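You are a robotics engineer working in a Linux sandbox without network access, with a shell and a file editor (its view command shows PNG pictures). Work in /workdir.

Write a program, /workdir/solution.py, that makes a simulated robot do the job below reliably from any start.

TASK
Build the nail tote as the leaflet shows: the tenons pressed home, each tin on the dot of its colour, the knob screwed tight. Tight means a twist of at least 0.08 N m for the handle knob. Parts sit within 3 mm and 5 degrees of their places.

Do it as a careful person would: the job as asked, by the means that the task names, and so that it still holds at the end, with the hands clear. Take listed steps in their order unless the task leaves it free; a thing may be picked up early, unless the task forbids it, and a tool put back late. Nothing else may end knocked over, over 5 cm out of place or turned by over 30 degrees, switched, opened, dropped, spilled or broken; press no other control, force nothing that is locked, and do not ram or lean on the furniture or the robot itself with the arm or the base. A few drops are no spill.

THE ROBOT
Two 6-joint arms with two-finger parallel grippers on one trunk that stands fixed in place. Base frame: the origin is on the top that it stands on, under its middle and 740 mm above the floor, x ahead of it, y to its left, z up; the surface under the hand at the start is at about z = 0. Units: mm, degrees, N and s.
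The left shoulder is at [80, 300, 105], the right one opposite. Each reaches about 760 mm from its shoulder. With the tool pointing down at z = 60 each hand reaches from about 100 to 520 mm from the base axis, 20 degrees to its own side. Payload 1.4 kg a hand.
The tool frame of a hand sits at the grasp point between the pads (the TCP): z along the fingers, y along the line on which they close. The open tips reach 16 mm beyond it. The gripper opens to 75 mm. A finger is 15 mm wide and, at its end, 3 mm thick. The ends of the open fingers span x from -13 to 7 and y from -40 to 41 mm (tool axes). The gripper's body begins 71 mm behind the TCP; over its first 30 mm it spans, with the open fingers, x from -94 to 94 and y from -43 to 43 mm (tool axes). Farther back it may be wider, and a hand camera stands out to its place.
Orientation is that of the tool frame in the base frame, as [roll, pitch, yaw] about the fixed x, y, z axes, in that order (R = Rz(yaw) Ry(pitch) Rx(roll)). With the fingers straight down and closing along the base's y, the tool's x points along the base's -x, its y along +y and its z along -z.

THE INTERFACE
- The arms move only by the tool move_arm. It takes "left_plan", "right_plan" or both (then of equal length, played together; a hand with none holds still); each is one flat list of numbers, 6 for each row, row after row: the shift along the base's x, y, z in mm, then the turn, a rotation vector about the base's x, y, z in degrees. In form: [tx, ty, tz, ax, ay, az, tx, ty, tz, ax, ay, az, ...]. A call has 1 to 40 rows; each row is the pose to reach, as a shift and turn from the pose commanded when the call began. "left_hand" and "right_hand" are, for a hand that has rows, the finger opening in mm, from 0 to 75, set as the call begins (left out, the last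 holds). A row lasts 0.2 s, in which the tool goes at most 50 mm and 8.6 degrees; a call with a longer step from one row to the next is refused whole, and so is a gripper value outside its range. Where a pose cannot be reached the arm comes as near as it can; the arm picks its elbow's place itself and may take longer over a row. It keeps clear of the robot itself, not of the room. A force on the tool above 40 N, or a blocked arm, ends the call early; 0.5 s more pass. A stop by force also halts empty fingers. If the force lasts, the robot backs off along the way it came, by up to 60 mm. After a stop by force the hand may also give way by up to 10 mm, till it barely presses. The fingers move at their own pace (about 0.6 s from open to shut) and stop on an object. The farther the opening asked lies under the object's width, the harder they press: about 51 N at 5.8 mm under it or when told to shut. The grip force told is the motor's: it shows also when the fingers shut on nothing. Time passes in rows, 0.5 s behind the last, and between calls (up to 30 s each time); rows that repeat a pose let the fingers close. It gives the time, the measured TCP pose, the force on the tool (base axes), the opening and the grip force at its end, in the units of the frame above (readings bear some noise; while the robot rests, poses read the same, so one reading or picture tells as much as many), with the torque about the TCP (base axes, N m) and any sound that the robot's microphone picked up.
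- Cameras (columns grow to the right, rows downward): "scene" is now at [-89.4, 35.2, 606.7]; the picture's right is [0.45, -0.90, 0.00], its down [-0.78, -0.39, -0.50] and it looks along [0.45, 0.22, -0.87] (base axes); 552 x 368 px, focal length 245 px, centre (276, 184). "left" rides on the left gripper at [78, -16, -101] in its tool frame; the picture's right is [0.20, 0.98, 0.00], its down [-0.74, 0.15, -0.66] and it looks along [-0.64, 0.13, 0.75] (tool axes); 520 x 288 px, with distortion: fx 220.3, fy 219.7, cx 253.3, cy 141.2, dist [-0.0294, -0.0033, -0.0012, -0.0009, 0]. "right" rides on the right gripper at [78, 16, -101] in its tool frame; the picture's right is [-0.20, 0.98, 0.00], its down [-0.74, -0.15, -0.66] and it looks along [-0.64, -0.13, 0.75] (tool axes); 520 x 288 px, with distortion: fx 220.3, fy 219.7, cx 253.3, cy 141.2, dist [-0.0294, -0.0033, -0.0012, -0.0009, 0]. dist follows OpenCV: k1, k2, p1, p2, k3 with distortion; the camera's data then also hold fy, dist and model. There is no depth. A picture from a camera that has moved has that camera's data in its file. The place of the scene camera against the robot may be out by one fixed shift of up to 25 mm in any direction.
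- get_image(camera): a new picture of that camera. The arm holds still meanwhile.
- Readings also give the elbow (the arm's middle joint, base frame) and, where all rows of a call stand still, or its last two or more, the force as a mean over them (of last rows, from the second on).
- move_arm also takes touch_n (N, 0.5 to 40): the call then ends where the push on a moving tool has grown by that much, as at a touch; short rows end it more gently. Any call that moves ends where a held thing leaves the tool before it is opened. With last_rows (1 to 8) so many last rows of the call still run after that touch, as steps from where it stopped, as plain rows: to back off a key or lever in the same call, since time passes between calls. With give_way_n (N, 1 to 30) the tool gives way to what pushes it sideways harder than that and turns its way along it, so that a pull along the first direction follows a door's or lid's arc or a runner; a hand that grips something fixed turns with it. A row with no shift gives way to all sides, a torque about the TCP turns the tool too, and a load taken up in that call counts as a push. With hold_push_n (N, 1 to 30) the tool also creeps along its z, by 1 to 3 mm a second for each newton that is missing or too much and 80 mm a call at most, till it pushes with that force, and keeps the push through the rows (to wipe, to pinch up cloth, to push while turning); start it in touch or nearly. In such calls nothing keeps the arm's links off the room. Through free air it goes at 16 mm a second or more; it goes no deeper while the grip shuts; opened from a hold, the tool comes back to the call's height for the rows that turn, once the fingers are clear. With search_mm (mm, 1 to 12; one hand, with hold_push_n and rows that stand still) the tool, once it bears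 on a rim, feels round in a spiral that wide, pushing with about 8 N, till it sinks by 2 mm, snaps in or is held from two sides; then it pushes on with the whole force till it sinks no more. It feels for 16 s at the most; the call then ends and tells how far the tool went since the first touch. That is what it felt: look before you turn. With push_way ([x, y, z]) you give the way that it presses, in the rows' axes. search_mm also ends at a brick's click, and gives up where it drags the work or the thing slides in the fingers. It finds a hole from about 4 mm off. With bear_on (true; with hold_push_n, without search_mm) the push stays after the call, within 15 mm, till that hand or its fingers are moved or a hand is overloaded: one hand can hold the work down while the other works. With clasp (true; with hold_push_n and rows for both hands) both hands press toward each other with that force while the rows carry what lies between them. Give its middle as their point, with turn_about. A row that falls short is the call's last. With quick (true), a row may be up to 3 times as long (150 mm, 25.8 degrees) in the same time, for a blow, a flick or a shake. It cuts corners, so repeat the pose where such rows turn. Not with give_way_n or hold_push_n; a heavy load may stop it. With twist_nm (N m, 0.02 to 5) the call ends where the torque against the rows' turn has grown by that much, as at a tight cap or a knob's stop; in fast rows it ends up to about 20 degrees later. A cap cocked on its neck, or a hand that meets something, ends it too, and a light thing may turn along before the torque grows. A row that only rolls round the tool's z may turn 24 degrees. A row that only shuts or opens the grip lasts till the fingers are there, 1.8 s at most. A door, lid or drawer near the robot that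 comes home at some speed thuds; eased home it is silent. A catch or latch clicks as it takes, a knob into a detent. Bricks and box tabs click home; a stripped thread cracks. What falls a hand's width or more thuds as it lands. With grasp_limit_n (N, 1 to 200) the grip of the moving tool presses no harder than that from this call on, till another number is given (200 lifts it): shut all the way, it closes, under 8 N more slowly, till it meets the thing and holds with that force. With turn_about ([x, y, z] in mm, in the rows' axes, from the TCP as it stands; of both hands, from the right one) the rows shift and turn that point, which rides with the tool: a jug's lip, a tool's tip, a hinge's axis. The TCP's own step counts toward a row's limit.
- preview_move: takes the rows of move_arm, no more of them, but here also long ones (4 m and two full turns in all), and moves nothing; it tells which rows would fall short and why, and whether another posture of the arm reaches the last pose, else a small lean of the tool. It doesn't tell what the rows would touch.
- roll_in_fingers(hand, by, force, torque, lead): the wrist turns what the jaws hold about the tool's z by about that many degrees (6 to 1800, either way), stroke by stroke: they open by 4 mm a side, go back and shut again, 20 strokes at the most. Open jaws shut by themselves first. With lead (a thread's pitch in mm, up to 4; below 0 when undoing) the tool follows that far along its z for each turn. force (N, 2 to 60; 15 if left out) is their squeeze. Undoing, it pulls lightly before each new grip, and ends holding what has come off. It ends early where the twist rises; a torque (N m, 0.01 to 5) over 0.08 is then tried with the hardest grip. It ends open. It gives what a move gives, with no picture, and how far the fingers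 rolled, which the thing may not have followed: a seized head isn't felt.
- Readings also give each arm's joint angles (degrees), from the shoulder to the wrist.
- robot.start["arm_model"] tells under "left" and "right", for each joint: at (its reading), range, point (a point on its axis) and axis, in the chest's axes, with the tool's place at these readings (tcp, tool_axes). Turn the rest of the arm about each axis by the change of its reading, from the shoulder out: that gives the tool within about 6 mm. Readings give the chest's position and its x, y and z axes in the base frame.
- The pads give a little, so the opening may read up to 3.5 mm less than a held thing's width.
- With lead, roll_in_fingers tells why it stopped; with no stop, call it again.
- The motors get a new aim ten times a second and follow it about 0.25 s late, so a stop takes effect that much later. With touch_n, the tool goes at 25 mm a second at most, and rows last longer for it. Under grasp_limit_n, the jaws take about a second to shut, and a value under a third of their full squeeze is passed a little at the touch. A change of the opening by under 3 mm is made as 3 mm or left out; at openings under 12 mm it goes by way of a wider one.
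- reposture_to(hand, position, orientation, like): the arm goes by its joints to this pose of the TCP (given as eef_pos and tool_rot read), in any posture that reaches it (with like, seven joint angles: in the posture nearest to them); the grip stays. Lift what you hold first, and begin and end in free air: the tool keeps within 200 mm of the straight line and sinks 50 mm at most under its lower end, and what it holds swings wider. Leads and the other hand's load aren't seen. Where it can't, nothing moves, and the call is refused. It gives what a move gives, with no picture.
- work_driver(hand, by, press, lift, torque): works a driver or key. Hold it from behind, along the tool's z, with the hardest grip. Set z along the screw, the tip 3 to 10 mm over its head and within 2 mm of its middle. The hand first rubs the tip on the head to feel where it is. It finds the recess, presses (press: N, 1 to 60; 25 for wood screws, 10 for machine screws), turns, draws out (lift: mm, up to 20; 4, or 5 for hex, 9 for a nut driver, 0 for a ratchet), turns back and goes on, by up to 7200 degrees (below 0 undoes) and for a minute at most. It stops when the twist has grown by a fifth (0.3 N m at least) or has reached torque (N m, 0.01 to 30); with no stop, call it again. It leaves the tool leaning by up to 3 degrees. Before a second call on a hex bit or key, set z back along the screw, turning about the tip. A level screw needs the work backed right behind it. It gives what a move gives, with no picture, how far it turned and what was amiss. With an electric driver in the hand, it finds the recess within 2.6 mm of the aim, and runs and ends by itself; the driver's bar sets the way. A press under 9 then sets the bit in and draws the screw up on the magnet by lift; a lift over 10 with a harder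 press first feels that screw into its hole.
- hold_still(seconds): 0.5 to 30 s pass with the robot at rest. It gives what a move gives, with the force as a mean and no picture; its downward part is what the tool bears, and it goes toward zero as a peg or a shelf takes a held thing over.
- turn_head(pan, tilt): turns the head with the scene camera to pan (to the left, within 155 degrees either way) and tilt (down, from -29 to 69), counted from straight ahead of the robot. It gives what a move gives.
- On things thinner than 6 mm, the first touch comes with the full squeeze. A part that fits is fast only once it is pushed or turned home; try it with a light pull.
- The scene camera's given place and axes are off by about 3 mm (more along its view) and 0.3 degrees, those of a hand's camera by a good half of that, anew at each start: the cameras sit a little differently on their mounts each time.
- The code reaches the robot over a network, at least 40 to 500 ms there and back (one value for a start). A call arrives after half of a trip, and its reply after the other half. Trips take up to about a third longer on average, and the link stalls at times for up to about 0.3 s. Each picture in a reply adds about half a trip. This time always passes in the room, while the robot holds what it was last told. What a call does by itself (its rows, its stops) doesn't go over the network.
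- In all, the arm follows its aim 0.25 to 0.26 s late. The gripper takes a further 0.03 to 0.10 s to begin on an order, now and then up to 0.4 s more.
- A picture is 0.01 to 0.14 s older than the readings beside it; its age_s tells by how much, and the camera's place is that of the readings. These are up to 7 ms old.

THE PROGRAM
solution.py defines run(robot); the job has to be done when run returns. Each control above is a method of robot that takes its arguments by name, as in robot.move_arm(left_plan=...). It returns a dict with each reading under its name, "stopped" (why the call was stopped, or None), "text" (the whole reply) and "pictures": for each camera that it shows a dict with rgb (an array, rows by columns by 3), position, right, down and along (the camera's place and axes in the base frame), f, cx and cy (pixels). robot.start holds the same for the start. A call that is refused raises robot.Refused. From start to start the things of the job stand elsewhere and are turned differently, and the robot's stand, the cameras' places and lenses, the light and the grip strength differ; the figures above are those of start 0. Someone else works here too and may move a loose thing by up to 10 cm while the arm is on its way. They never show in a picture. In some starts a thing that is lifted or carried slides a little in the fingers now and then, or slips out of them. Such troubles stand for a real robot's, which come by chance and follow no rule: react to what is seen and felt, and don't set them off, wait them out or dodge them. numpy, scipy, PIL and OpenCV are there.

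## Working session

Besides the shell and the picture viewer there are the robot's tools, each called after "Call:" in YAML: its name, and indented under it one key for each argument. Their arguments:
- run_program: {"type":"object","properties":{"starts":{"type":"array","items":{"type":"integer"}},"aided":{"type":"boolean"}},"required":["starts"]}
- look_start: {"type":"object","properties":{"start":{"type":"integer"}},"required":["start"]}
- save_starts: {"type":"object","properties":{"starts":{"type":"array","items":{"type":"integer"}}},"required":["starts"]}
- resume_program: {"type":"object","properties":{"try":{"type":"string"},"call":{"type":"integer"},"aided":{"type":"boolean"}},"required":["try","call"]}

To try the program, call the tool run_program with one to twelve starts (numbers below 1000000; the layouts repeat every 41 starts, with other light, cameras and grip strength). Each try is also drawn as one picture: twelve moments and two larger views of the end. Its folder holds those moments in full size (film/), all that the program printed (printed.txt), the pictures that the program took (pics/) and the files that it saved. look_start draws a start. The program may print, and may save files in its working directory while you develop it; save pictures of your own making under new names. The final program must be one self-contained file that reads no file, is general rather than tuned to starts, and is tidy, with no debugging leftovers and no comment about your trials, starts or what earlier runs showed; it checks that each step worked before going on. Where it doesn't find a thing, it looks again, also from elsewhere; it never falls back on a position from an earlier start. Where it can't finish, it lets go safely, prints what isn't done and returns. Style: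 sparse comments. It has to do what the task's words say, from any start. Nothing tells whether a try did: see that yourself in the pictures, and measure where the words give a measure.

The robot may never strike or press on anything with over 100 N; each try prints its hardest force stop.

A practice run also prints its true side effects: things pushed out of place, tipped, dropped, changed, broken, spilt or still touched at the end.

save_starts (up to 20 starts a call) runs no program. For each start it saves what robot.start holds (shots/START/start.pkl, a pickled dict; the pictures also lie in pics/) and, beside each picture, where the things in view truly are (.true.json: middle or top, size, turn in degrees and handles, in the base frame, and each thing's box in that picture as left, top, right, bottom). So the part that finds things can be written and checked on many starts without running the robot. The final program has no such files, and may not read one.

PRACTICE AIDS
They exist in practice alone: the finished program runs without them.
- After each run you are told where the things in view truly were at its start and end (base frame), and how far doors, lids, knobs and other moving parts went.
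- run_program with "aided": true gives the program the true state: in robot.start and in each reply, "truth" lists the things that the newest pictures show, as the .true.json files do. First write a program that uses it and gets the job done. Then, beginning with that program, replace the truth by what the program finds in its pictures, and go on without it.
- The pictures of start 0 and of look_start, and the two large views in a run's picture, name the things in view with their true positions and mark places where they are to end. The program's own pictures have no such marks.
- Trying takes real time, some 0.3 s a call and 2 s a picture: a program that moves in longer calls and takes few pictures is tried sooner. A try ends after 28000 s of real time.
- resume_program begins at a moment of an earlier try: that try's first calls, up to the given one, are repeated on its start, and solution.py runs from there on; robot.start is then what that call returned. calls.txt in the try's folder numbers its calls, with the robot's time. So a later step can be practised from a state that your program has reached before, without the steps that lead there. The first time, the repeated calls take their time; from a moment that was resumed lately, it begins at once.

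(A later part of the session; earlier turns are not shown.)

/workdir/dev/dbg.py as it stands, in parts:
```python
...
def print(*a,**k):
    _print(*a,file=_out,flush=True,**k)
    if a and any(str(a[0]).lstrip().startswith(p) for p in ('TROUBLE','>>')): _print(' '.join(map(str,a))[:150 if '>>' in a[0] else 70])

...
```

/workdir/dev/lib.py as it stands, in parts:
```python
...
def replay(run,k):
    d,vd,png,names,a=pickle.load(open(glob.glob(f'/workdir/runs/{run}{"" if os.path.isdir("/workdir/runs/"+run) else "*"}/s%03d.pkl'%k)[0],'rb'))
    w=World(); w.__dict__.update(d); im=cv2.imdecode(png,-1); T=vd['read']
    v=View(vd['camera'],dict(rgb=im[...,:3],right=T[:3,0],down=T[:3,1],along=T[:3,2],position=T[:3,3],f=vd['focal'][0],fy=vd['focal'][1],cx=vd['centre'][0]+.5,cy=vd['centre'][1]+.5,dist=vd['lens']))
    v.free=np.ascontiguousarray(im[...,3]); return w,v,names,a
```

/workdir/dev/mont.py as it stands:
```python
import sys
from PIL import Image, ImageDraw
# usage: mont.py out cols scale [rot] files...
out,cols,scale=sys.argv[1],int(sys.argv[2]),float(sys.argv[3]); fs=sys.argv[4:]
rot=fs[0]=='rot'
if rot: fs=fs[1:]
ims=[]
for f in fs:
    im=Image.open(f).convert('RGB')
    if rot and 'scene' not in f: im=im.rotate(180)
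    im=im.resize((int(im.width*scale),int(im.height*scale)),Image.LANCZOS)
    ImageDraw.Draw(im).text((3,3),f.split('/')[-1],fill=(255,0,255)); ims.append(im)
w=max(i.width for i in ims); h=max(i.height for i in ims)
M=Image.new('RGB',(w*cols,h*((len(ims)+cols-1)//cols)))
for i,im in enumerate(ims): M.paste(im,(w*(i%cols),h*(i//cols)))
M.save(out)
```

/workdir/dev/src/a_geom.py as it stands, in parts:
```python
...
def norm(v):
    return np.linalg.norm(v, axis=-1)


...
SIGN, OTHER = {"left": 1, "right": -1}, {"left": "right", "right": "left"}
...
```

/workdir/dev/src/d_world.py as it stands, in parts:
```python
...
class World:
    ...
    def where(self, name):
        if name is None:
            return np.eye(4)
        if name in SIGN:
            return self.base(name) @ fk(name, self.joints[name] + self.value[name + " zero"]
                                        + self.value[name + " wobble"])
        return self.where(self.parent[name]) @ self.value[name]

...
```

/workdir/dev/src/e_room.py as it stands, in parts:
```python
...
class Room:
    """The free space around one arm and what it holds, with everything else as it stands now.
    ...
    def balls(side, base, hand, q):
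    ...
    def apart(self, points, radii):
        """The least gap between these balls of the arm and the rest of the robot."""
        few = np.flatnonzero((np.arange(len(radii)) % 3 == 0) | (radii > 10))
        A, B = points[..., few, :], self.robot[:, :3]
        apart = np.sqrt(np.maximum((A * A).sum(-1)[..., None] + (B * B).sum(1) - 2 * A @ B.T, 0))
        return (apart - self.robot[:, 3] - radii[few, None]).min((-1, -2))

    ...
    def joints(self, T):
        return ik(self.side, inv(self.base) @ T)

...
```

```bash
cd /workdir/runs; grep -h "^  rod\|pick rod" 046_start{0,2,5,20,10}/log.txt; cd 046_start22; ls o15*; cd /workdir/dev; python3 mont.py /tmp/a.png 2 0.75 ../runs/046_start22/o15{0,1,4,5}_*.jpg
```

```text
  pick rod left [  0.4   0.4 -20.6] [ 1.  -0.5  1.2] [ 2.4 -1.3  0.8] 13.3
  rod [-84.2   0.6 129.4  11.6  -0.1  -0.1]
  pick rod left [  2.7   1.4 -20.2] [ 0.4 -1.7  1.4] [-1.1  0.3 -1.4] 14.4
  rod [ -1.3  -0.  130.6  11.9   0.4   0.3]
  pick rod left [  2.1  -1.3 -20.4] [ 0.9 -0.6  2.7] [-0.3 -0.7 -0.9] 16.3
  pick rod left [ -3.3  -0.1 -21.1] [ 1.9 -1.3  0.9] [ 2.9 -0.7  1.1] 12.9
  rod [-85.9   0.  129.4  11.9  -0.1  -0.3]
  pick rod left [  1.6   0.4 -20.2] [-1.  -0.3  0.3] [-1.  -0.3  0.3] 14.0
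  rod [ -1.2  -0.3 130.8  23.9   0.5   0.3]
  pick rod left [  5.2   0.1 -19.4] [-1.2 -0.5  2.3] [ 0.5 -0.  -0.2] 15.5
  pick rod left [  0.4  -2.1 -20.9] [1.4 2.6 1. ] [-2.7  1.8 -3.8] 19.2
  rod [-85.1  -0.6 128.6  11.9   0.1  -0.1]
  pick rod left [  1.6   0.4 -20.9] [1.2 0.7 0.8] [-0.6  0.1  0.4] 13.0
  rod [  0.1  -0.2 130.6  23.8   0.2   0.1]
  pick rod left [  2.8  -1.1 -20.3] [ 1.  -0.7  0.2] [ 1.  -0.7  0.2] 14.4
  pick rod left [  0.    1.9 -20.2] [ 2.3 -2.   0.7] [ 2.2 -1.6  2.1] 12.2
  rod [-85.   -0.4 129.8  11.3  -0.    0.1]
  pick rod left [  3.7   2.3 -20.6] [-2.4 -2.5  0.6] [-3.  -3.6 -0.6] 18.2
  rod [ -1.2  -0.5 131.2  23.7   0.3   0.2]
  pick rod left [  2.   -2.3 -20. ] [-1.5 -0.   1.1] [0.4 1.  0.6] 15.3
  pick rod left [ -0.7  -0.8 -21.5] [-0.3  0.1 -1.9] [0.4 0.2 0.7] 20.8
  rod [-85.1   0.4 130.2  11.8  -0.   -0.2]
  pick rod left [  1.9   1.4 -20.4] [-1.3 -0.8  0.9] [0.7 0.6 0.8] 19.2
  rod [  0.3  -0.4 130.7  23.6   0.    0.1]
  pick rod left [  1.5  -1.5 -21.1] [-1.1 -0.4 -1.5] [-0.9 -0.9  0.6] 13.1
o150_l.jpg
o151_r.jpg
o152_l.jpg
o153_r.jpg
o154_l.jpg
o155_r.jpg
o156_s.jpg
o157_l.jpg
o158_r.jpg
o159_l.jpg
```

View /tmp/a.png

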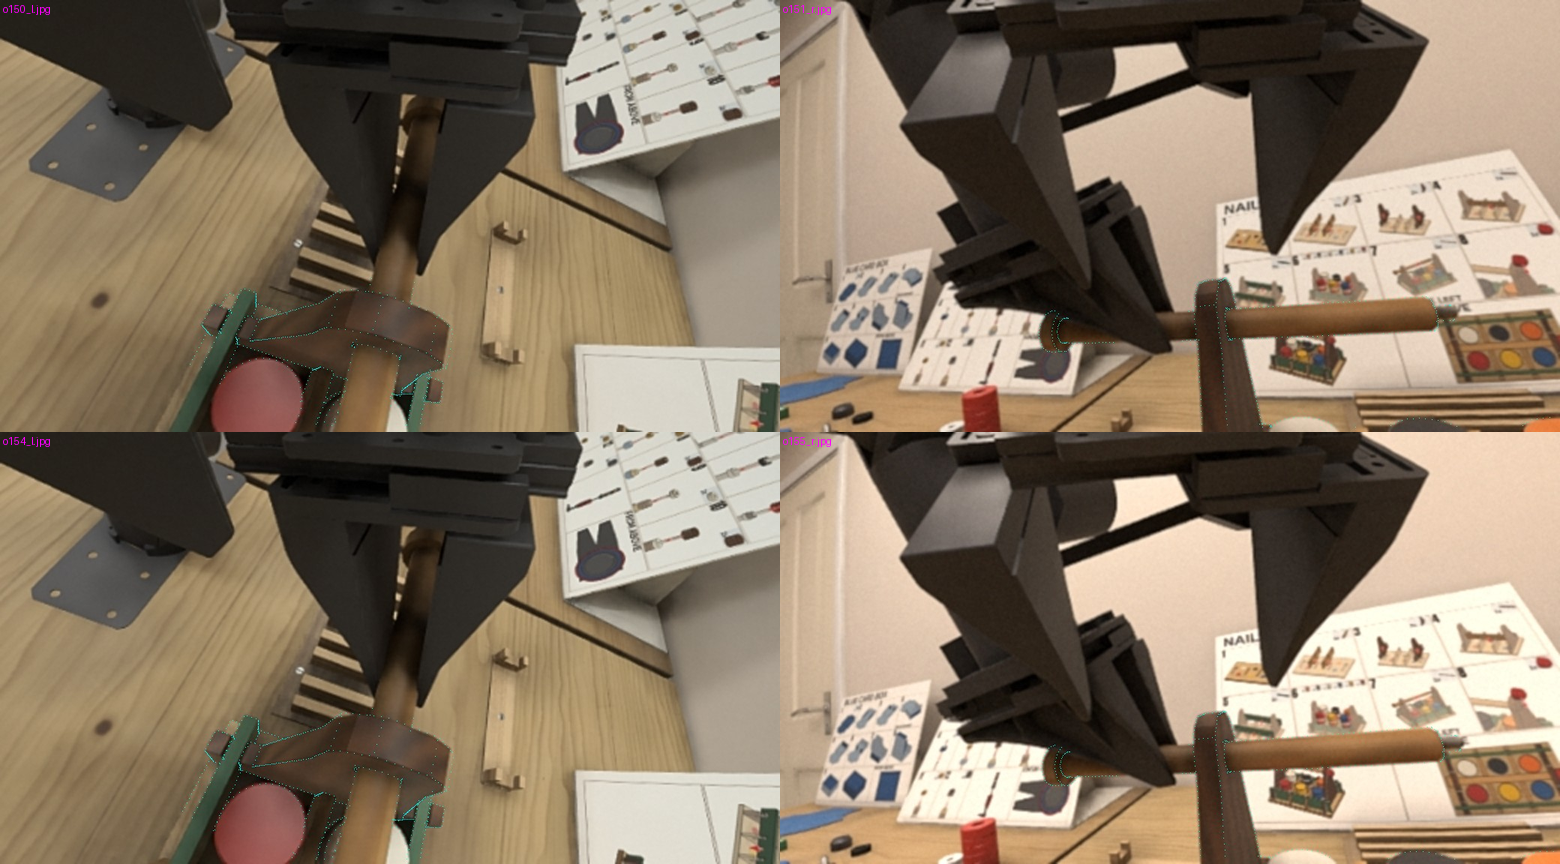

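```bash
cd /workdir/dev; cat > q16.py <<'E'
from lib import *
import sys
run=sys.argv[1]
for k in map(int,sys.argv[2:]):
    w,v,n,a=replay(run,k)
    for s in SIGN:
        r=Room(w,s,loaded=False,berth=0); q=r.joints(w.where(s)); P,rad=r.balls(s,r.base,r.hand,q)
        d=norm(P[:,None]-r.robot[:,:3])-r.robot[:,3]-rad[:,None]; i,j=np.unravel_index(d.argmin(),d.shape)
        print(k,s,'gap %.1f'%d.min(),'apart %.1f'%r.apart(P,rad),i,len(P),P[i],rad[i],'|',j,len(r.robot),r.robot[j])
E
python3 q16.py 046_start22 148 150 154; python3 q16.py 046_start1 186 190; ls ../runs/046_start1/ | grep -v "^[os][0-9]" ; grep -n "rod" ../runs/046_start1/printed.txt | tail -3
```

```text
148 left gap 39.1 apart 39.1 123 136 [220.15 217.44 262.11] 20.0 | 29 93 [156.75 189.93 277.8   11.73]
148 right gap 37.1 apart 39.1 49 136 [160.33 189.31 257.36] 9.181818181818182 | 38 93 [220.15 217.44 262.11  20.  ]
150 left gap -7.0 apart -7.0 123 136 [220.14 116.96 261.09] 20.0 | 55 93 [208.67  98.27 257.7    9.18]
150 right gap -7.0 apart -7.0 48 136 [208.67  98.27 257.7 ] 9.181818181818182 | 38 93 [220.14 116.96 261.09  20.  ]
154 left gap -4.4 apart -4.4 123 136 [222.13 117.43 261.12] 20.0 | 55 93 [207.9   97.27 258.47   9.18]
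154 right gap -4.4 apart -4.4 48 136 [207.9   97.27 258.47] 9.181818181818182 | 38 93 [222.13 117.43 261.12  20.  ]
186 left gap 39.7 apart 53.1 64 136 [197.44 -14.89 213.85] 8.0 | 39 93 [164.95 -48.97 199.09   1.61]
186 right gap 17.7 apart 17.7 135 136 [ 35.43 -23.94 375.42] 36.0 | 6 93 [-55.   0. 370.  40.]
190 left gap 37.2 apart 51.2 64 136 [197.67 -17.53 212.12] 8.0 | 39 93 [164.72 -48.34 199.51   1.61]
190 right gap 17.4 apart 17.4 135 136 [ 35.26 -23.46 375.9 ] 36.0 | 6 93 [-55.   0. 370.  40.]
calls.txt
ck_blacktin.pkl
ck_bluetin.pkl
ck_cross1.pkl
ck_cross2.pkl
ck_end1.pkl
ck_end2.pkl
ck_findingtheparts.pkl
ck_floor.pkl
ck_long.pkl
ck_orangetin.pkl
ck_redtin.pkl
ck_rod.pkl
ck_side1.pkl
ck_side2.pkl
ck_tinsontheirdots.pkl
ck_whitetin.pkl
ck_yellowtin.pkl
film
film.png
fric.pkl
log.txt
pics
printed.txt
solution.py
7:  TROUBLE the rod sticks in its hole 293 [('fit_rod', 1867), ('thread_
8:>> verdict lon 1.4 sid 0.1 sid 1.4 red 3.0 yel 0.5 blu 2.4 whi 0.8 bla 2.1 ora 1.2 rod 1.1 cro 0.4 cro 0.6 end 0.2 end 1.2 kno 272.8
9:CRASH Trouble('the rod sticks in its hole') [('run', 2203), ('attempt', 2051), ('fit_rod', 1867), ('thread_rod', 1827)]
```

```bash
cd /workdir/dev; python3 mont.py /tmp/a.png 2 0.75 ../runs/046_start1/o{191,192,292,293}_*.jpg; awk '/== CK knob/{p=1} p' ../runs/046_start10/log.txt | cut -c1-200 | head -70
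```

```text
== CK knob call 606 pic 179 t 1061.7
  see 180 r floor 0.63 side2 0.63 cross1 0.51 knob 0.58
  see 181 r floor 0.57 side2 0.46 cross1 0.43 knob 0.61
  pick knob right [ -1.2   0.2 -21.6] [2.2 0.  0.3] [ 0.7  0.1 -0.2] 10.8
  grip right 0 26.7 58.3
  see 182 r floor 0.67 side1 0.83 side2 0.68 cross1 0.44 end2 0.51 yellow 0.43 knob 0.90
  see 183 r floor 0.67 long 0.36 side1 0.57 side2 0.80 cross1 0.82 cross2 0.72 end1 0.53 end2 0.56 rod 0.49 white 0.63 red 0.60 yellow 0.63 blue 0.62 knob 0.72
  see 184 r floor 0.54 side1 0.54 end1 0.58 end2 0.47 rod 0.43 knob 0.60
  see 185 r end1 0.71 rod 0.21 knob 0.40
  see 186 l cross2 0.07 end1 0.55 rod 0.65 white 0.31 black 0.27 orange 0.49
  see 187 r end1 0.72 rod 0.08 knob 0.31
  see 188 l floor 0.35 long 0.64 side1 0.44 side2 0.37 cross1 0.53 cross2 0.38 end1 0.56 end2 0.26 rod 0.47 black 0.35 orange 0.65 red 0.55 yellow 0.49 blue 0.49
  see 189 l floor 0.31 long 0.39 side1 0.47 side2 0.39 cross1 0.46 cross2 0.39 end1 0.52 end2 0.27 rod 0.43 black 0.35 orange 0.47 red 0.54 yellow 0.49 blue 0.53
  pick rod left [  1.5  -1.5 -21.1] [-1.1 -0.4 -1.5] [-0.9 -0.9  0.6] 13.1
  grip left 0 14.7 57.8
  see 190 l floor 0.36 long 0.34 side1 0.57 side2 0.50 cross1 0.47 cross2 0.33 end1 0.57 end2 0.29 rod 0.55 red 0.43 yellow 0.47 blue 0.39
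  see 191 r end1 0.93
  see 192 r end1 0.91
  knob 8.5 12.3 [-2.3 -8.  -0.5]
  see 193 r end1 0.91
  see 194 l floor 0.40 long 0.25 side1 0.53 side2 0.45 cross1 0.48 cross2 0.35 end1 0.52 end2 0.30 rod 0.45 red 0.43 yellow 0.46 blue 0.42
  TROUBLE the knob is not where it was 194 [('fit_knob', 1896), ('tighten_knob', 1970)]
>> DROP knob floor t 1176.5 [252.2 -27.9 144.   70.   68.8 -70. ]
  !! t=1180 stopped in row 11 (right hand): the held thing left the tool; the commanded pose is now the measured one ['stopped in row 11 (right hand): the held thing left the tool; the commanded pose 
>> verdict lon 0.0 sid 5.9 sid 6.0 red 10.0 yel 9.4 blu 14.2 whi 3.0 bla 5.0 ora 10.2 rod 12.8 cro 3.5 cro 2.5 end 9.6 end 9.6 kno 291.7
Traceback (most recent call last):
  File "solution.py", line 2051, in attempt
    return step()
  File "solution.py", line 1896, in fit_knob
    self.tighten_knob()
    ~~~~~~~~~~~~~~~~~^^
  File "solution.py", line 1970, in tighten_knob
    raise Dropped("knob")
<run_path>.Dropped: the knob is not where it was

During handling of the above exception, another exception occurred:

Traceback (most recent call last):
  File "solution.py", line 2117, in run
    try: f(robot)
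         ~^^^^^^^
  File "solution.py", line 2203, in run
    ck(job,tag); job.attempt(step)
                 ~~~~~~~~~~~^^^^^^
  File "solution.py", line 2057, in attempt
    self.mislay(trouble)
    ~~~~~~~~~~~^^^^^^^^^
  File "solution.py", line 2017, in mislay
    gather(self, name, self.missing[name])  #D
    ~~~~~~^^^^^^^^^^^^^^^^^^^^^^^^^^^^^^^^
  File "solution.py", line 2185, in gather
    if not w.load(s): job.park(s)
                      ~~~~~~~~^^^
  File "solution.py", line 1336, in park
    self.rig.go(side, PARKED[side])
    ~~~~~~~~~~~^^^^^^^^^^^^^^^^^^^^
  File "solution.py", line 1071, in go
    self.follow(side, [self.reading_for(side, room.base @ fk(side, q)) for q in timed], opening)
    ~~~~~~~~~~~^^^^^^^^^^^^^^^^^^^^^^^^^^^^^^^^^^^^^^^^^^^^^^^^^^^^^^^^^^^^^^^^^^^^^^^^^^^^^^^^^
  File "solution.py", line 1036, in follow
    reply = self.send(side, arm.lead(path), opening, **options)
  File "solution.py", line 2149, in send
    arm=self.arms[side]; q0=arm.q.copy(); st=(arm.friction.copy(),arm.bias.copy(),arm.aim); r=_send(self,side,aims,*a,**k)
                                                                                              ~~~~~^^^^^^^^^^^^^^^^^^^^^^^
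  File "solution.py", line 981, in send
    raise Trouble(stop)
<run_path>.Trouble: stopped in row 11 (right hand): the held thing left the tool; the commanded pose is now the measured one
```

View /tmp/a.png

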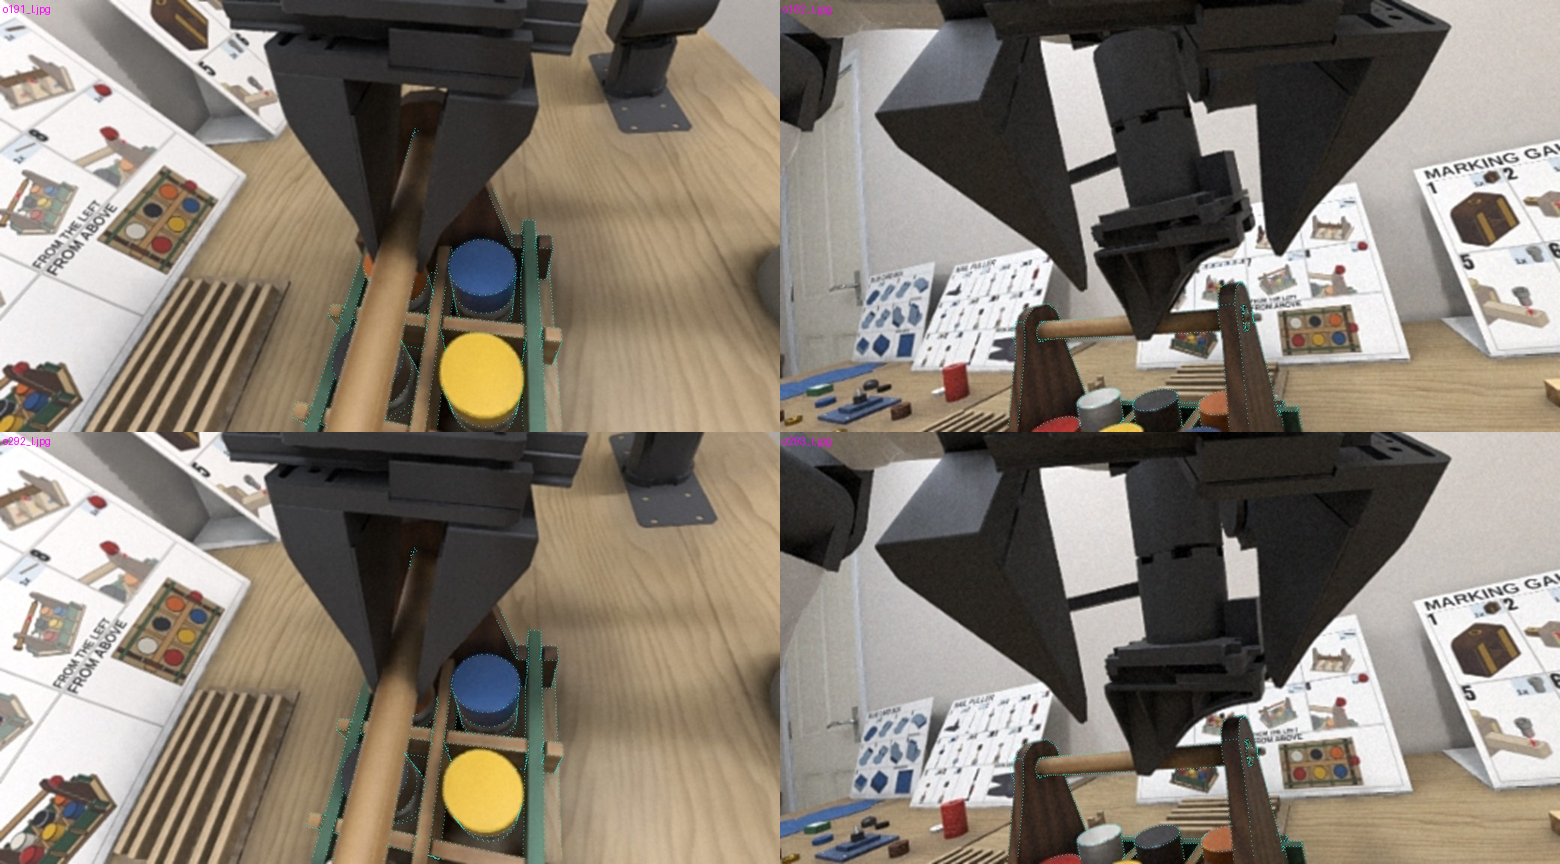

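```bash
cd /workdir/runs; grep "^  knob\|stroke\|check " 04[1-6]*/log.txt | cut -c1-110 | awk '{printf "%s | ", $0; if (NR%3==0) print ""}' | sed 's#/log.txt##g' | head -50; cd /workdir/dev; python3 mont.py /tmp/a.png 3 0.5 ../runs/046_start10/o{183,184,185,186,187,190,191,192,193}_*.jpg
```

```text
042_start8:  knob 6.5 8.6 [-2.6 -3.3 -0. ] | 042_start8:  stroke 0 0.04 False 26.7 | 042_start8:  stroke 1 0.02 False 26.9 | 
042_start8:  stroke 2 0.02 False 26.7 | 042_start8:  stroke 3 0.0 False 26.7 | 042_start8:  stroke 4 0.01 True 26.7 | 
042_start8:  stroke 5 0.05 False 26.7 | 042_start8:  stroke 6 0.01 False 26.7 | 042_start8:  stroke 7 0.01 False 26.7 | 
042_start8:  stroke 8 0.03 False 26.7 | 042_start8:  stroke 9 0.05 False 26.7 | 042_start8:  stroke 10 0.07 False 26.6 | 
042_start8:  stroke 11 0.04 False 26.7 | 042_start8:  stroke 12 0.05 False 26.6 | 042_start8:  stroke 13 0.04 False 26.5 | 
042_start8:  stroke 14 0.07 False 26.3 | 042_start8:  stroke 15 0.05 False 26.5 | 042_start8:  stroke 16 0.04 False 26.3 | 
042_start8:  stroke 17 -0.01 True 26.5 | 042_start8:  stroke 18 -0.05 True 26.5 | 046_start0:  knob 4.7 7.0 [-2.  -2.5 -0.2] | 
046_start0:  stroke 0 0.05 False 26.7 | 046_start0:  stroke 1 0.02 False 26.7 | 046_start0:  stroke 2 0.0 False 26.7 | 
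046_start0:  stroke 3 0.02 False 26.7 | 046_start0:  stroke 4 0.01 False 26.7 | 046_start0:  stroke 5 0.0 False 26.4 | 
046_start0:  stroke 6 0.05 False 26.4 | 046_start0:  stroke 7 0.02 False 26.4 | 046_start0:  stroke 8 0.04 False 26.4 | 
046_start0:  stroke 9 0.07 False 26.4 | 046_start0:  stroke 10 0.05 False 26.4 | 046_start0:  stroke 11 0.0 False 26.4 | 
046_start0:  stroke 12 0.01 False 26.4 | 046_start0:  stroke 13 -0.0 False 26.7 | 046_start0:  stroke 14 0.02 False 26.7 | 
046_start0:  stroke 15 0.0 False 26.7 | 046_start0:  stroke 16 0.04 False 27.1 | 046_start0:  stroke 17 0.04 True 27.1 | 
046_start0:  stroke 18 0.01 True 26.7 | 046_start0:  stroke 19 0.23 False 26.4 | 046_start10:  knob 8.5 12.3 [-2.3 -8.  -0.5] | 
046_start2:  knob 6.0 8.2 [-1.2 -2.6 -0.3] | 046_start2:  stroke 0 0.03 False 26.3 | 046_start2:  stroke 1 0.06 False 26.3 | 
046_start2:  stroke 2 0.02 False 26.3 | 046_start2:  stroke 3 0.03 False 26.0 | 046_start2:  stroke 4 -0.0 False 26.3 | 
046_start2:  stroke 5 0.02 False 26.3 | 046_start2:  stroke 6 0.01 False 26.3 | 046_start2:  stroke 7 0.04 False 26.3 | 
046_start2:  stroke 8 0.02 False 26.3 | 046_start2:  stroke 9 0.04 False 26.3 | 046_start2:  stroke 10 -0.01 False 26.3 | 
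046_start2:  stroke 11 0.01 False 26.3 | 046_start2:  stroke 12 0.06 False 26.3 | 046_start2:  stroke 13 0.04 False 26.6 | 
046_start2:  stroke 14 0.05 False 26.6 | 046_start2:  stroke 15 0.01 False 26.3 | 046_start2:  stroke 16 0.16 False 26.3 | 
046_start2:  stroke 17 -0.02 True 26.3 | 046_start2:  stroke 18 -0.06 True 26.3 | 046_start20:  knob 6.6 9.8 [-0.9 -5.7 -0.4] | 
046_start20:  stroke 0 -0.0 False 26.9 | 046_start20:  stroke 1 -0.01 False 26.9 | 046_start20:  stroke 2 -0.0 False 26.9 | 
046_start20:  stroke 3 0.03 False 26.9 | 046_start20:  stroke 4 0.08 False 26.9 | 046_start20:  stroke 5 0.04 False 26.9 | 
046_start20:  stroke 6 -0.0 False 26.9 | 046_start20:  stroke 7 0.04 False 26.9 | 046_start20:  stroke 8 0.02 False 26.9 | 
046_start20:  stroke 9 0.04 False 26.9 | 046_start20:  stroke 10 0.03 False 26.9 | 046_start20:  stroke 11 0.01 False 26.9 | 
046_start20:  stroke 12 -0.0 False 26.9 | 046_start20:  stroke 13 -0.02 True 27.0 | 046_start20:  stroke 14 0.04 False 26.4 | 
046_start20:  stroke 15 0.03 False 26.4 | 046_start20:  stroke 16 0.03 False 26.6 | 046_start20:  stroke 17 -0.01 True 26.4 | 
046_start20:  stroke 18 -0.09 True 26.7 | 046_start20:  stroke 19 -0.03 True 26.6 | 046_start5:  knob 6.9 8.9 [-0.6 -3.1 -0.6] | 
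046_start5:  stroke 0 0.01 False 26.8 | 046_start5:  stroke 1 0.01 False 26.8 | 046_start5:  stroke 2 0.0 False 26.8 | 
046_start5:  stroke 3 0.05 False 26.8 | 046_start5:  stroke 4 -0.02 False 26.8 | 046_start5:  stroke 5 0.0 True 26.8 | 
046_start5:  stroke 6 0.0 False 26.4 | 046_start5:  stroke 7 0.03 False 26.4 | 046_start5:  stroke 8 0.01 False 26.4 | 
046_start5:  stroke 9 -0.01 False 26.4 | 046_start5:  stroke 10 0.01 True 26.4 | 046_start5:  stroke 11 0.02 False 26.8 | 
046_start5:  stroke 12 0.06 False 26.8 | 046_start5:  stroke 13 0.05 False 26.8 | 046_start5:  stroke 14 0.03 False 26.8 | 
046_start5:  stroke 15 0.08 False 26.8 | 046_start5:  stroke 16 0.03 False 26.8 | 046_start5:  stroke 17 0.03 False 26.8 | 
046_start5:  stroke 18 0.28 False 26.4 | 046_start5:  stroke 19 -0.1 True 26.4 | 046_start5:  stroke 20 0.01 True 26.4 | 
```

View /tmp/a.png

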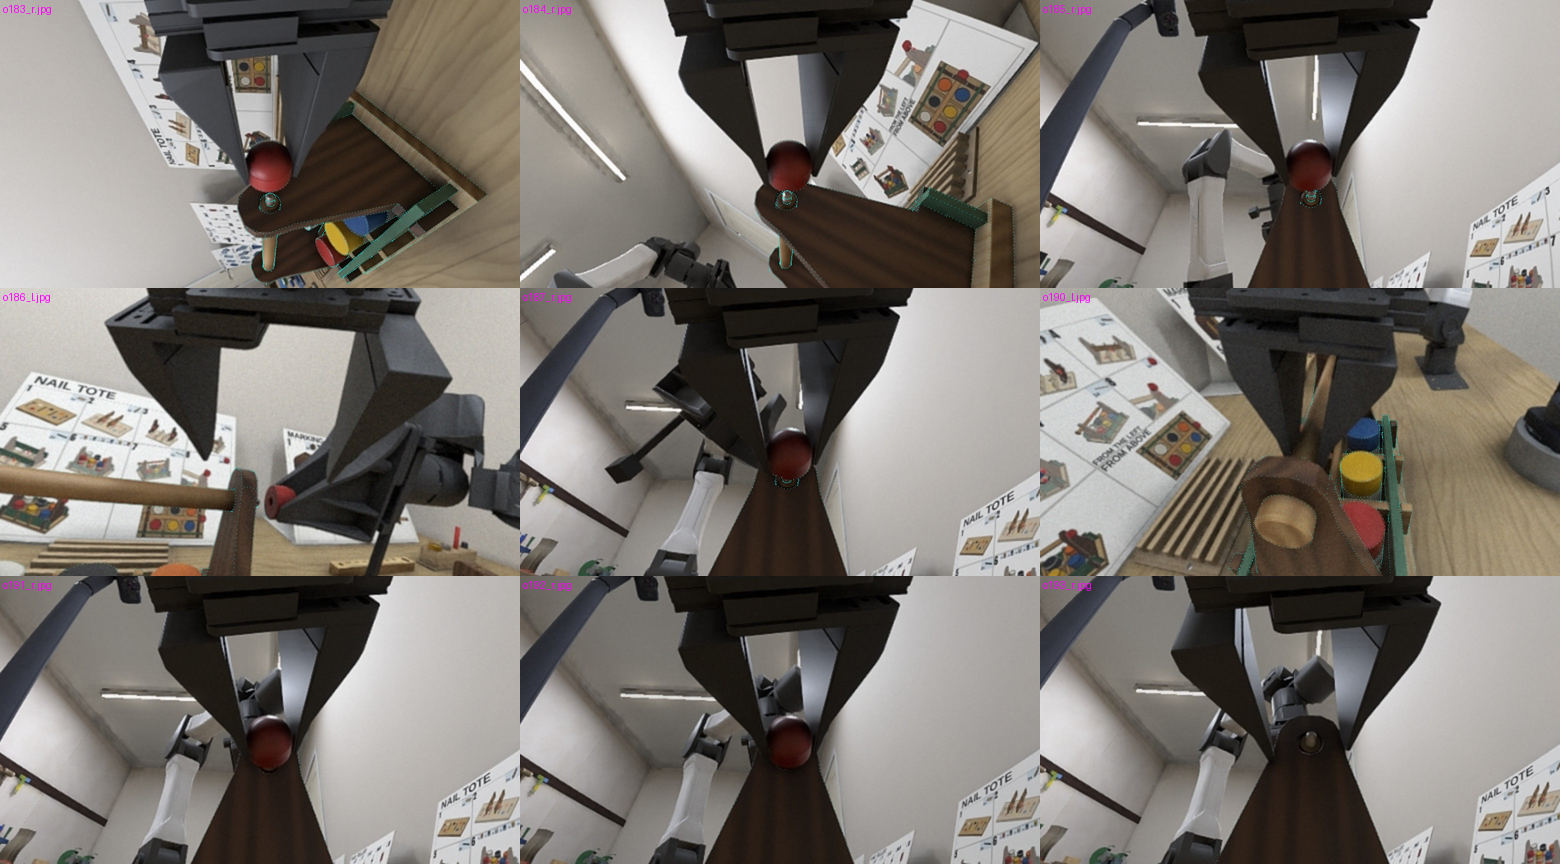

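```bash
cd /workdir/runs; for d in 039* 046*; do echo -n "$d: "; awk '/== CK floor/{exit} /^  see/ && $3!="s"{s="-"; for(i=4;i<=NF;i++) if($i=="floor") s=$(i+1); printf "%s%s:%s ", $3,$2,s}' $d/log.txt; echo; done; grep -H "DROP\|left the tool" */log.txt */printed.txt | cut -c1-150 | sort -u | head -30
```

```text
039_start0: l19:0.80 l20:0.85 r21:0.74 r22:0.85 
039_start1: l19:0.85 l20:0.81 r21:0.87 r22:0.86 
039_start2: l19:0.82 l20:0.83 r21:0.71 r22:0.80 
039_start3: l19:0.79 l20:0.82 r21:0.76 r22:0.85 
046_start0: l19:0.81 l20:0.85 r21:0.77 r22:0.85 
046_start1: l19:0.84 l20:0.82 r21:0.86 r22:0.86 
046_start10: l19:0.79 l20:0.78 r21:0.77 r22:0.87 
046_start2: l19:0.83 l20:0.82 r21:0.72 r22:0.80 
046_start20: l19:0.81 l20:0.79 r21:0.74 r22:0.79 
046_start22: l19:0.77 l20:0.85 r21:0.70 r22:0.83 
046_start4: l19:0.82 l20:0.76 r21:0.79 r22:0.83 
046_start5: l18:0.80 l19:0.77 r20:0.83 r21:0.85 
046_start6: l19:0.78 l20:0.74 r21:0.77 r22:0.83 
046_start7: l19:0.83 l20:0.79 r21:0.37 r22:0.76 r23:0.86 
016_start4/printed.txt:  !! t=44 stopped in row 7 (right hand): the held thing left the tool; the commanded pose is now the measured one ['stopped in 
016_start4/printed.txt:<run_path>.Trouble: stopped in row 7 (right hand): the held thing left the tool; the commanded pose is now the measured one
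018_start4/log.txt:  !! t=289 stopped in row 9 (left hand): the held thing left the tool; the commanded pose is now the measured one ['stopped in row 
018_start4/log.txt:  TROUBLE end 2 stopped in row 9 (left hand): the held thing left the tool;  pic 57 {'left': (array([240.6, 188.6, 191. ]), 0.0)}
018_start4/printed.txt:  !! t=289 stopped in row 9 (left hand): the held thing left the tool; the commanded pose is now the measured one ['stopped in 
018_start4/printed.txt:  TROUBLE end 2 stopped in row 9 (left hand): the held thing left the tool;  pic 57 {'left': (array([240.6, 188.6, 191. ]), 0.0
019_start20/log.txt:  !! t=61 stopped in row 7 (right hand): the held thing left the tool; the commanded pose is now the measured one ['stopped in row
019_start20/log.txt:  TROUBLE floor stopped in row 7 (right hand): the held thing left the tool; pic 24 {'right': (array([187.8, -48.2, 122. ]), 0.0)}
019_start20/printed.txt:  !! t=61 stopped in row 7 (right hand): the held thing left the tool; the commanded pose is now the measured one ['stopped in
019_start20/printed.txt:  TROUBLE floor stopped in row 7 (right hand): the held thing left the tool; pic 24 {'right': (array([187.8, -48.2, 122. ]), 0
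019_start25/log.txt:  !! t=127 stopped in row 6 (left hand): the held thing left the tool; the commanded pose is now the measured one ['stopped in row
019_start25/log.txt:  TROUBLE floor stopped in row 6 (left hand): the held thing left the tool;  pic 32 {'left': (array([274.3, 113.2, 104.2]), 0.0)}
019_start25/printed.txt:  !! t=127 stopped in row 6 (left hand): the held thing left the tool; the commanded pose is now the measured one ['stopped in
019_start25/printed.txt:  TROUBLE floor stopped in row 6 (left hand): the held thing left the tool;  pic 32 {'left': (array([274.3, 113.2, 104.2]), 0.
039_start3/log.txt:>> DROP knob [255.9 -30.  143.9  70.3  68.6 -70.3]
039_start3/printed.txt:>> DROP knob [255.9 -30.  143.9  70.3  68.6 -70.3]
042_start11/log.txt:  !! t=842 stopped in row 7 (right hand): the held thing left the tool; the commanded pose is now the measured one ['stopped in ro
042_start11/log.txt:>> DROP blue right t 842.6 [ 495.7 -267.5   65.1    0.2    0.     0.1]
042_start11/printed.txt:  !! t=842 stopped in row 7 (right hand): the held thing left the tool; the commanded pose is now the measured one ['stopped i
042_start11/printed.txt:>> DROP blue right t 842.6 [ 495.7 -267.5   65.1    0.2    0.     0.1]
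042_start12/log.txt:  !! t=744 stopped in row 7 (left hand): the held thing left the tool; the commanded pose is now the measured one ['stopped in row
042_start12/log.txt:>> DROP orange left t 745.1 [ 299.6 -135.8   62.9    0.1    0.2  -27.3]
042_start12/printed.txt:  !! t=744 stopped in row 7 (left hand): the held thing left the tool; the commanded pose is now the measured one ['stopped in
042_start12/printed.txt:>> DROP orange left t 745.1 [ 299.6 -135.8   62.9    0.1    0.2  -27.3]
046_start10/log.txt:  !! t=1180 stopped in row 11 (right hand): the held thing left the tool; the commanded pose is now the measured one ['stopped in 
046_start10/log.txt:<run_path>.Trouble: stopped in row 11 (right hand): the held thing left the tool; the commanded pose is now the measured one
046_start10/log.txt:>> DROP knob floor t 1176.5 [252.2 -27.9 144.   70.   68.8 -70. ]
046_start10/printed.txt:>> DROP knob floor t 1176.5 [252.2 -27.9 144.   70.   68.8 -70. ]
046_start10/printed.txt:CRASH Trouble('stopped in row 11 (right hand): the held thing left the tool; the commanded pose is now the [('go', 1071), ('fo
046_start20/log.txt:  !! t=855 stopped in row 6 (right hand): the held thing left the tool; the commanded pose is now the measured one ['stopped in ro
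```

```bash
cd /workdir/runs; grep -H -A1 ">> DROP" 04*/log.txt | grep "DROP\|lies" | cut -c1-150; grep -H ">> lies" 04*/log.txt; grep -B3 -A22 ">> DROP" 046_start20/log.txt | grep -v "^  see" | cut -c1-170 | head -40; ls -d 0[34]*/d[0-9]*.pkl | awk -F/ '{c[$1]++} END{for(k in c) print k,c[k]}'
```

```text
042_start11/log.txt:>> DROP blue right t 842.6 [ 495.7 -267.5   65.1    0.2    0.     0.1]
042_start12/log.txt:>> DROP orange left t 745.1 [ 299.6 -135.8   62.9    0.1    0.2  -27.3]
046_start10/log.txt:>> DROP knob floor t 1176.5 [252.2 -27.9 144.   70.   68.8 -70. ]
046_start20/log.txt:>> DROP red right t 856.3 [328.1 -25.9 157.1  -1.4 -16.   54.1]
046_start4/log.txt:>> DROP end 2 left t 274.3 [253.6 183.5  50.5  -0.5  -0.1  -2.8]
042_start11/log.txt:>> lies [509.0, -269.0, 29.0] -10.0 0
042_start12/log.txt:>> lies [313.0, -126.0, 29.0] 120.0 0
046_start20/log.txt:>> lies [296.0, -97.0, 29.0] -117.0 0
046_start4/log.txt:>> lies [210.0, 91.0, 60.0] -53.0 90
  grip right 0 39.4 52.0
  !! t=855 stopped in row 6 (right hand): the held thing left the tool; the commanded pose is now the measured one ['stopped in row 6 (right hand): the held thing left th
  TROUBLE the red is not where it was 152 [('set_tin', 1555), ('place_tin', 1571), ('go', 1343), ('go', 1071)]
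>> DROP red right t 856.3 [328.1 -25.9 157.1  -1.4 -16.   54.1]
>> lies [296.0, -97.0, 29.0] -117.0 0
  tin right 13.3 42.0
  pick red right [  5.7   5.7 -21.4] [ 1.2 -1.1  0.6] [-0.6  0.5  0.9] 13.3
  grip right 0 39.7 51.8
  grip right 49.0 49.6 0.0
  set [-0.1 -0.9  0.9 -0.2 -0.1 -1.8] [0.3 2.2]
  tin right 11.6 42.0
046_start4 5
046_start20 5
042_start11 3
042_start12 5
```

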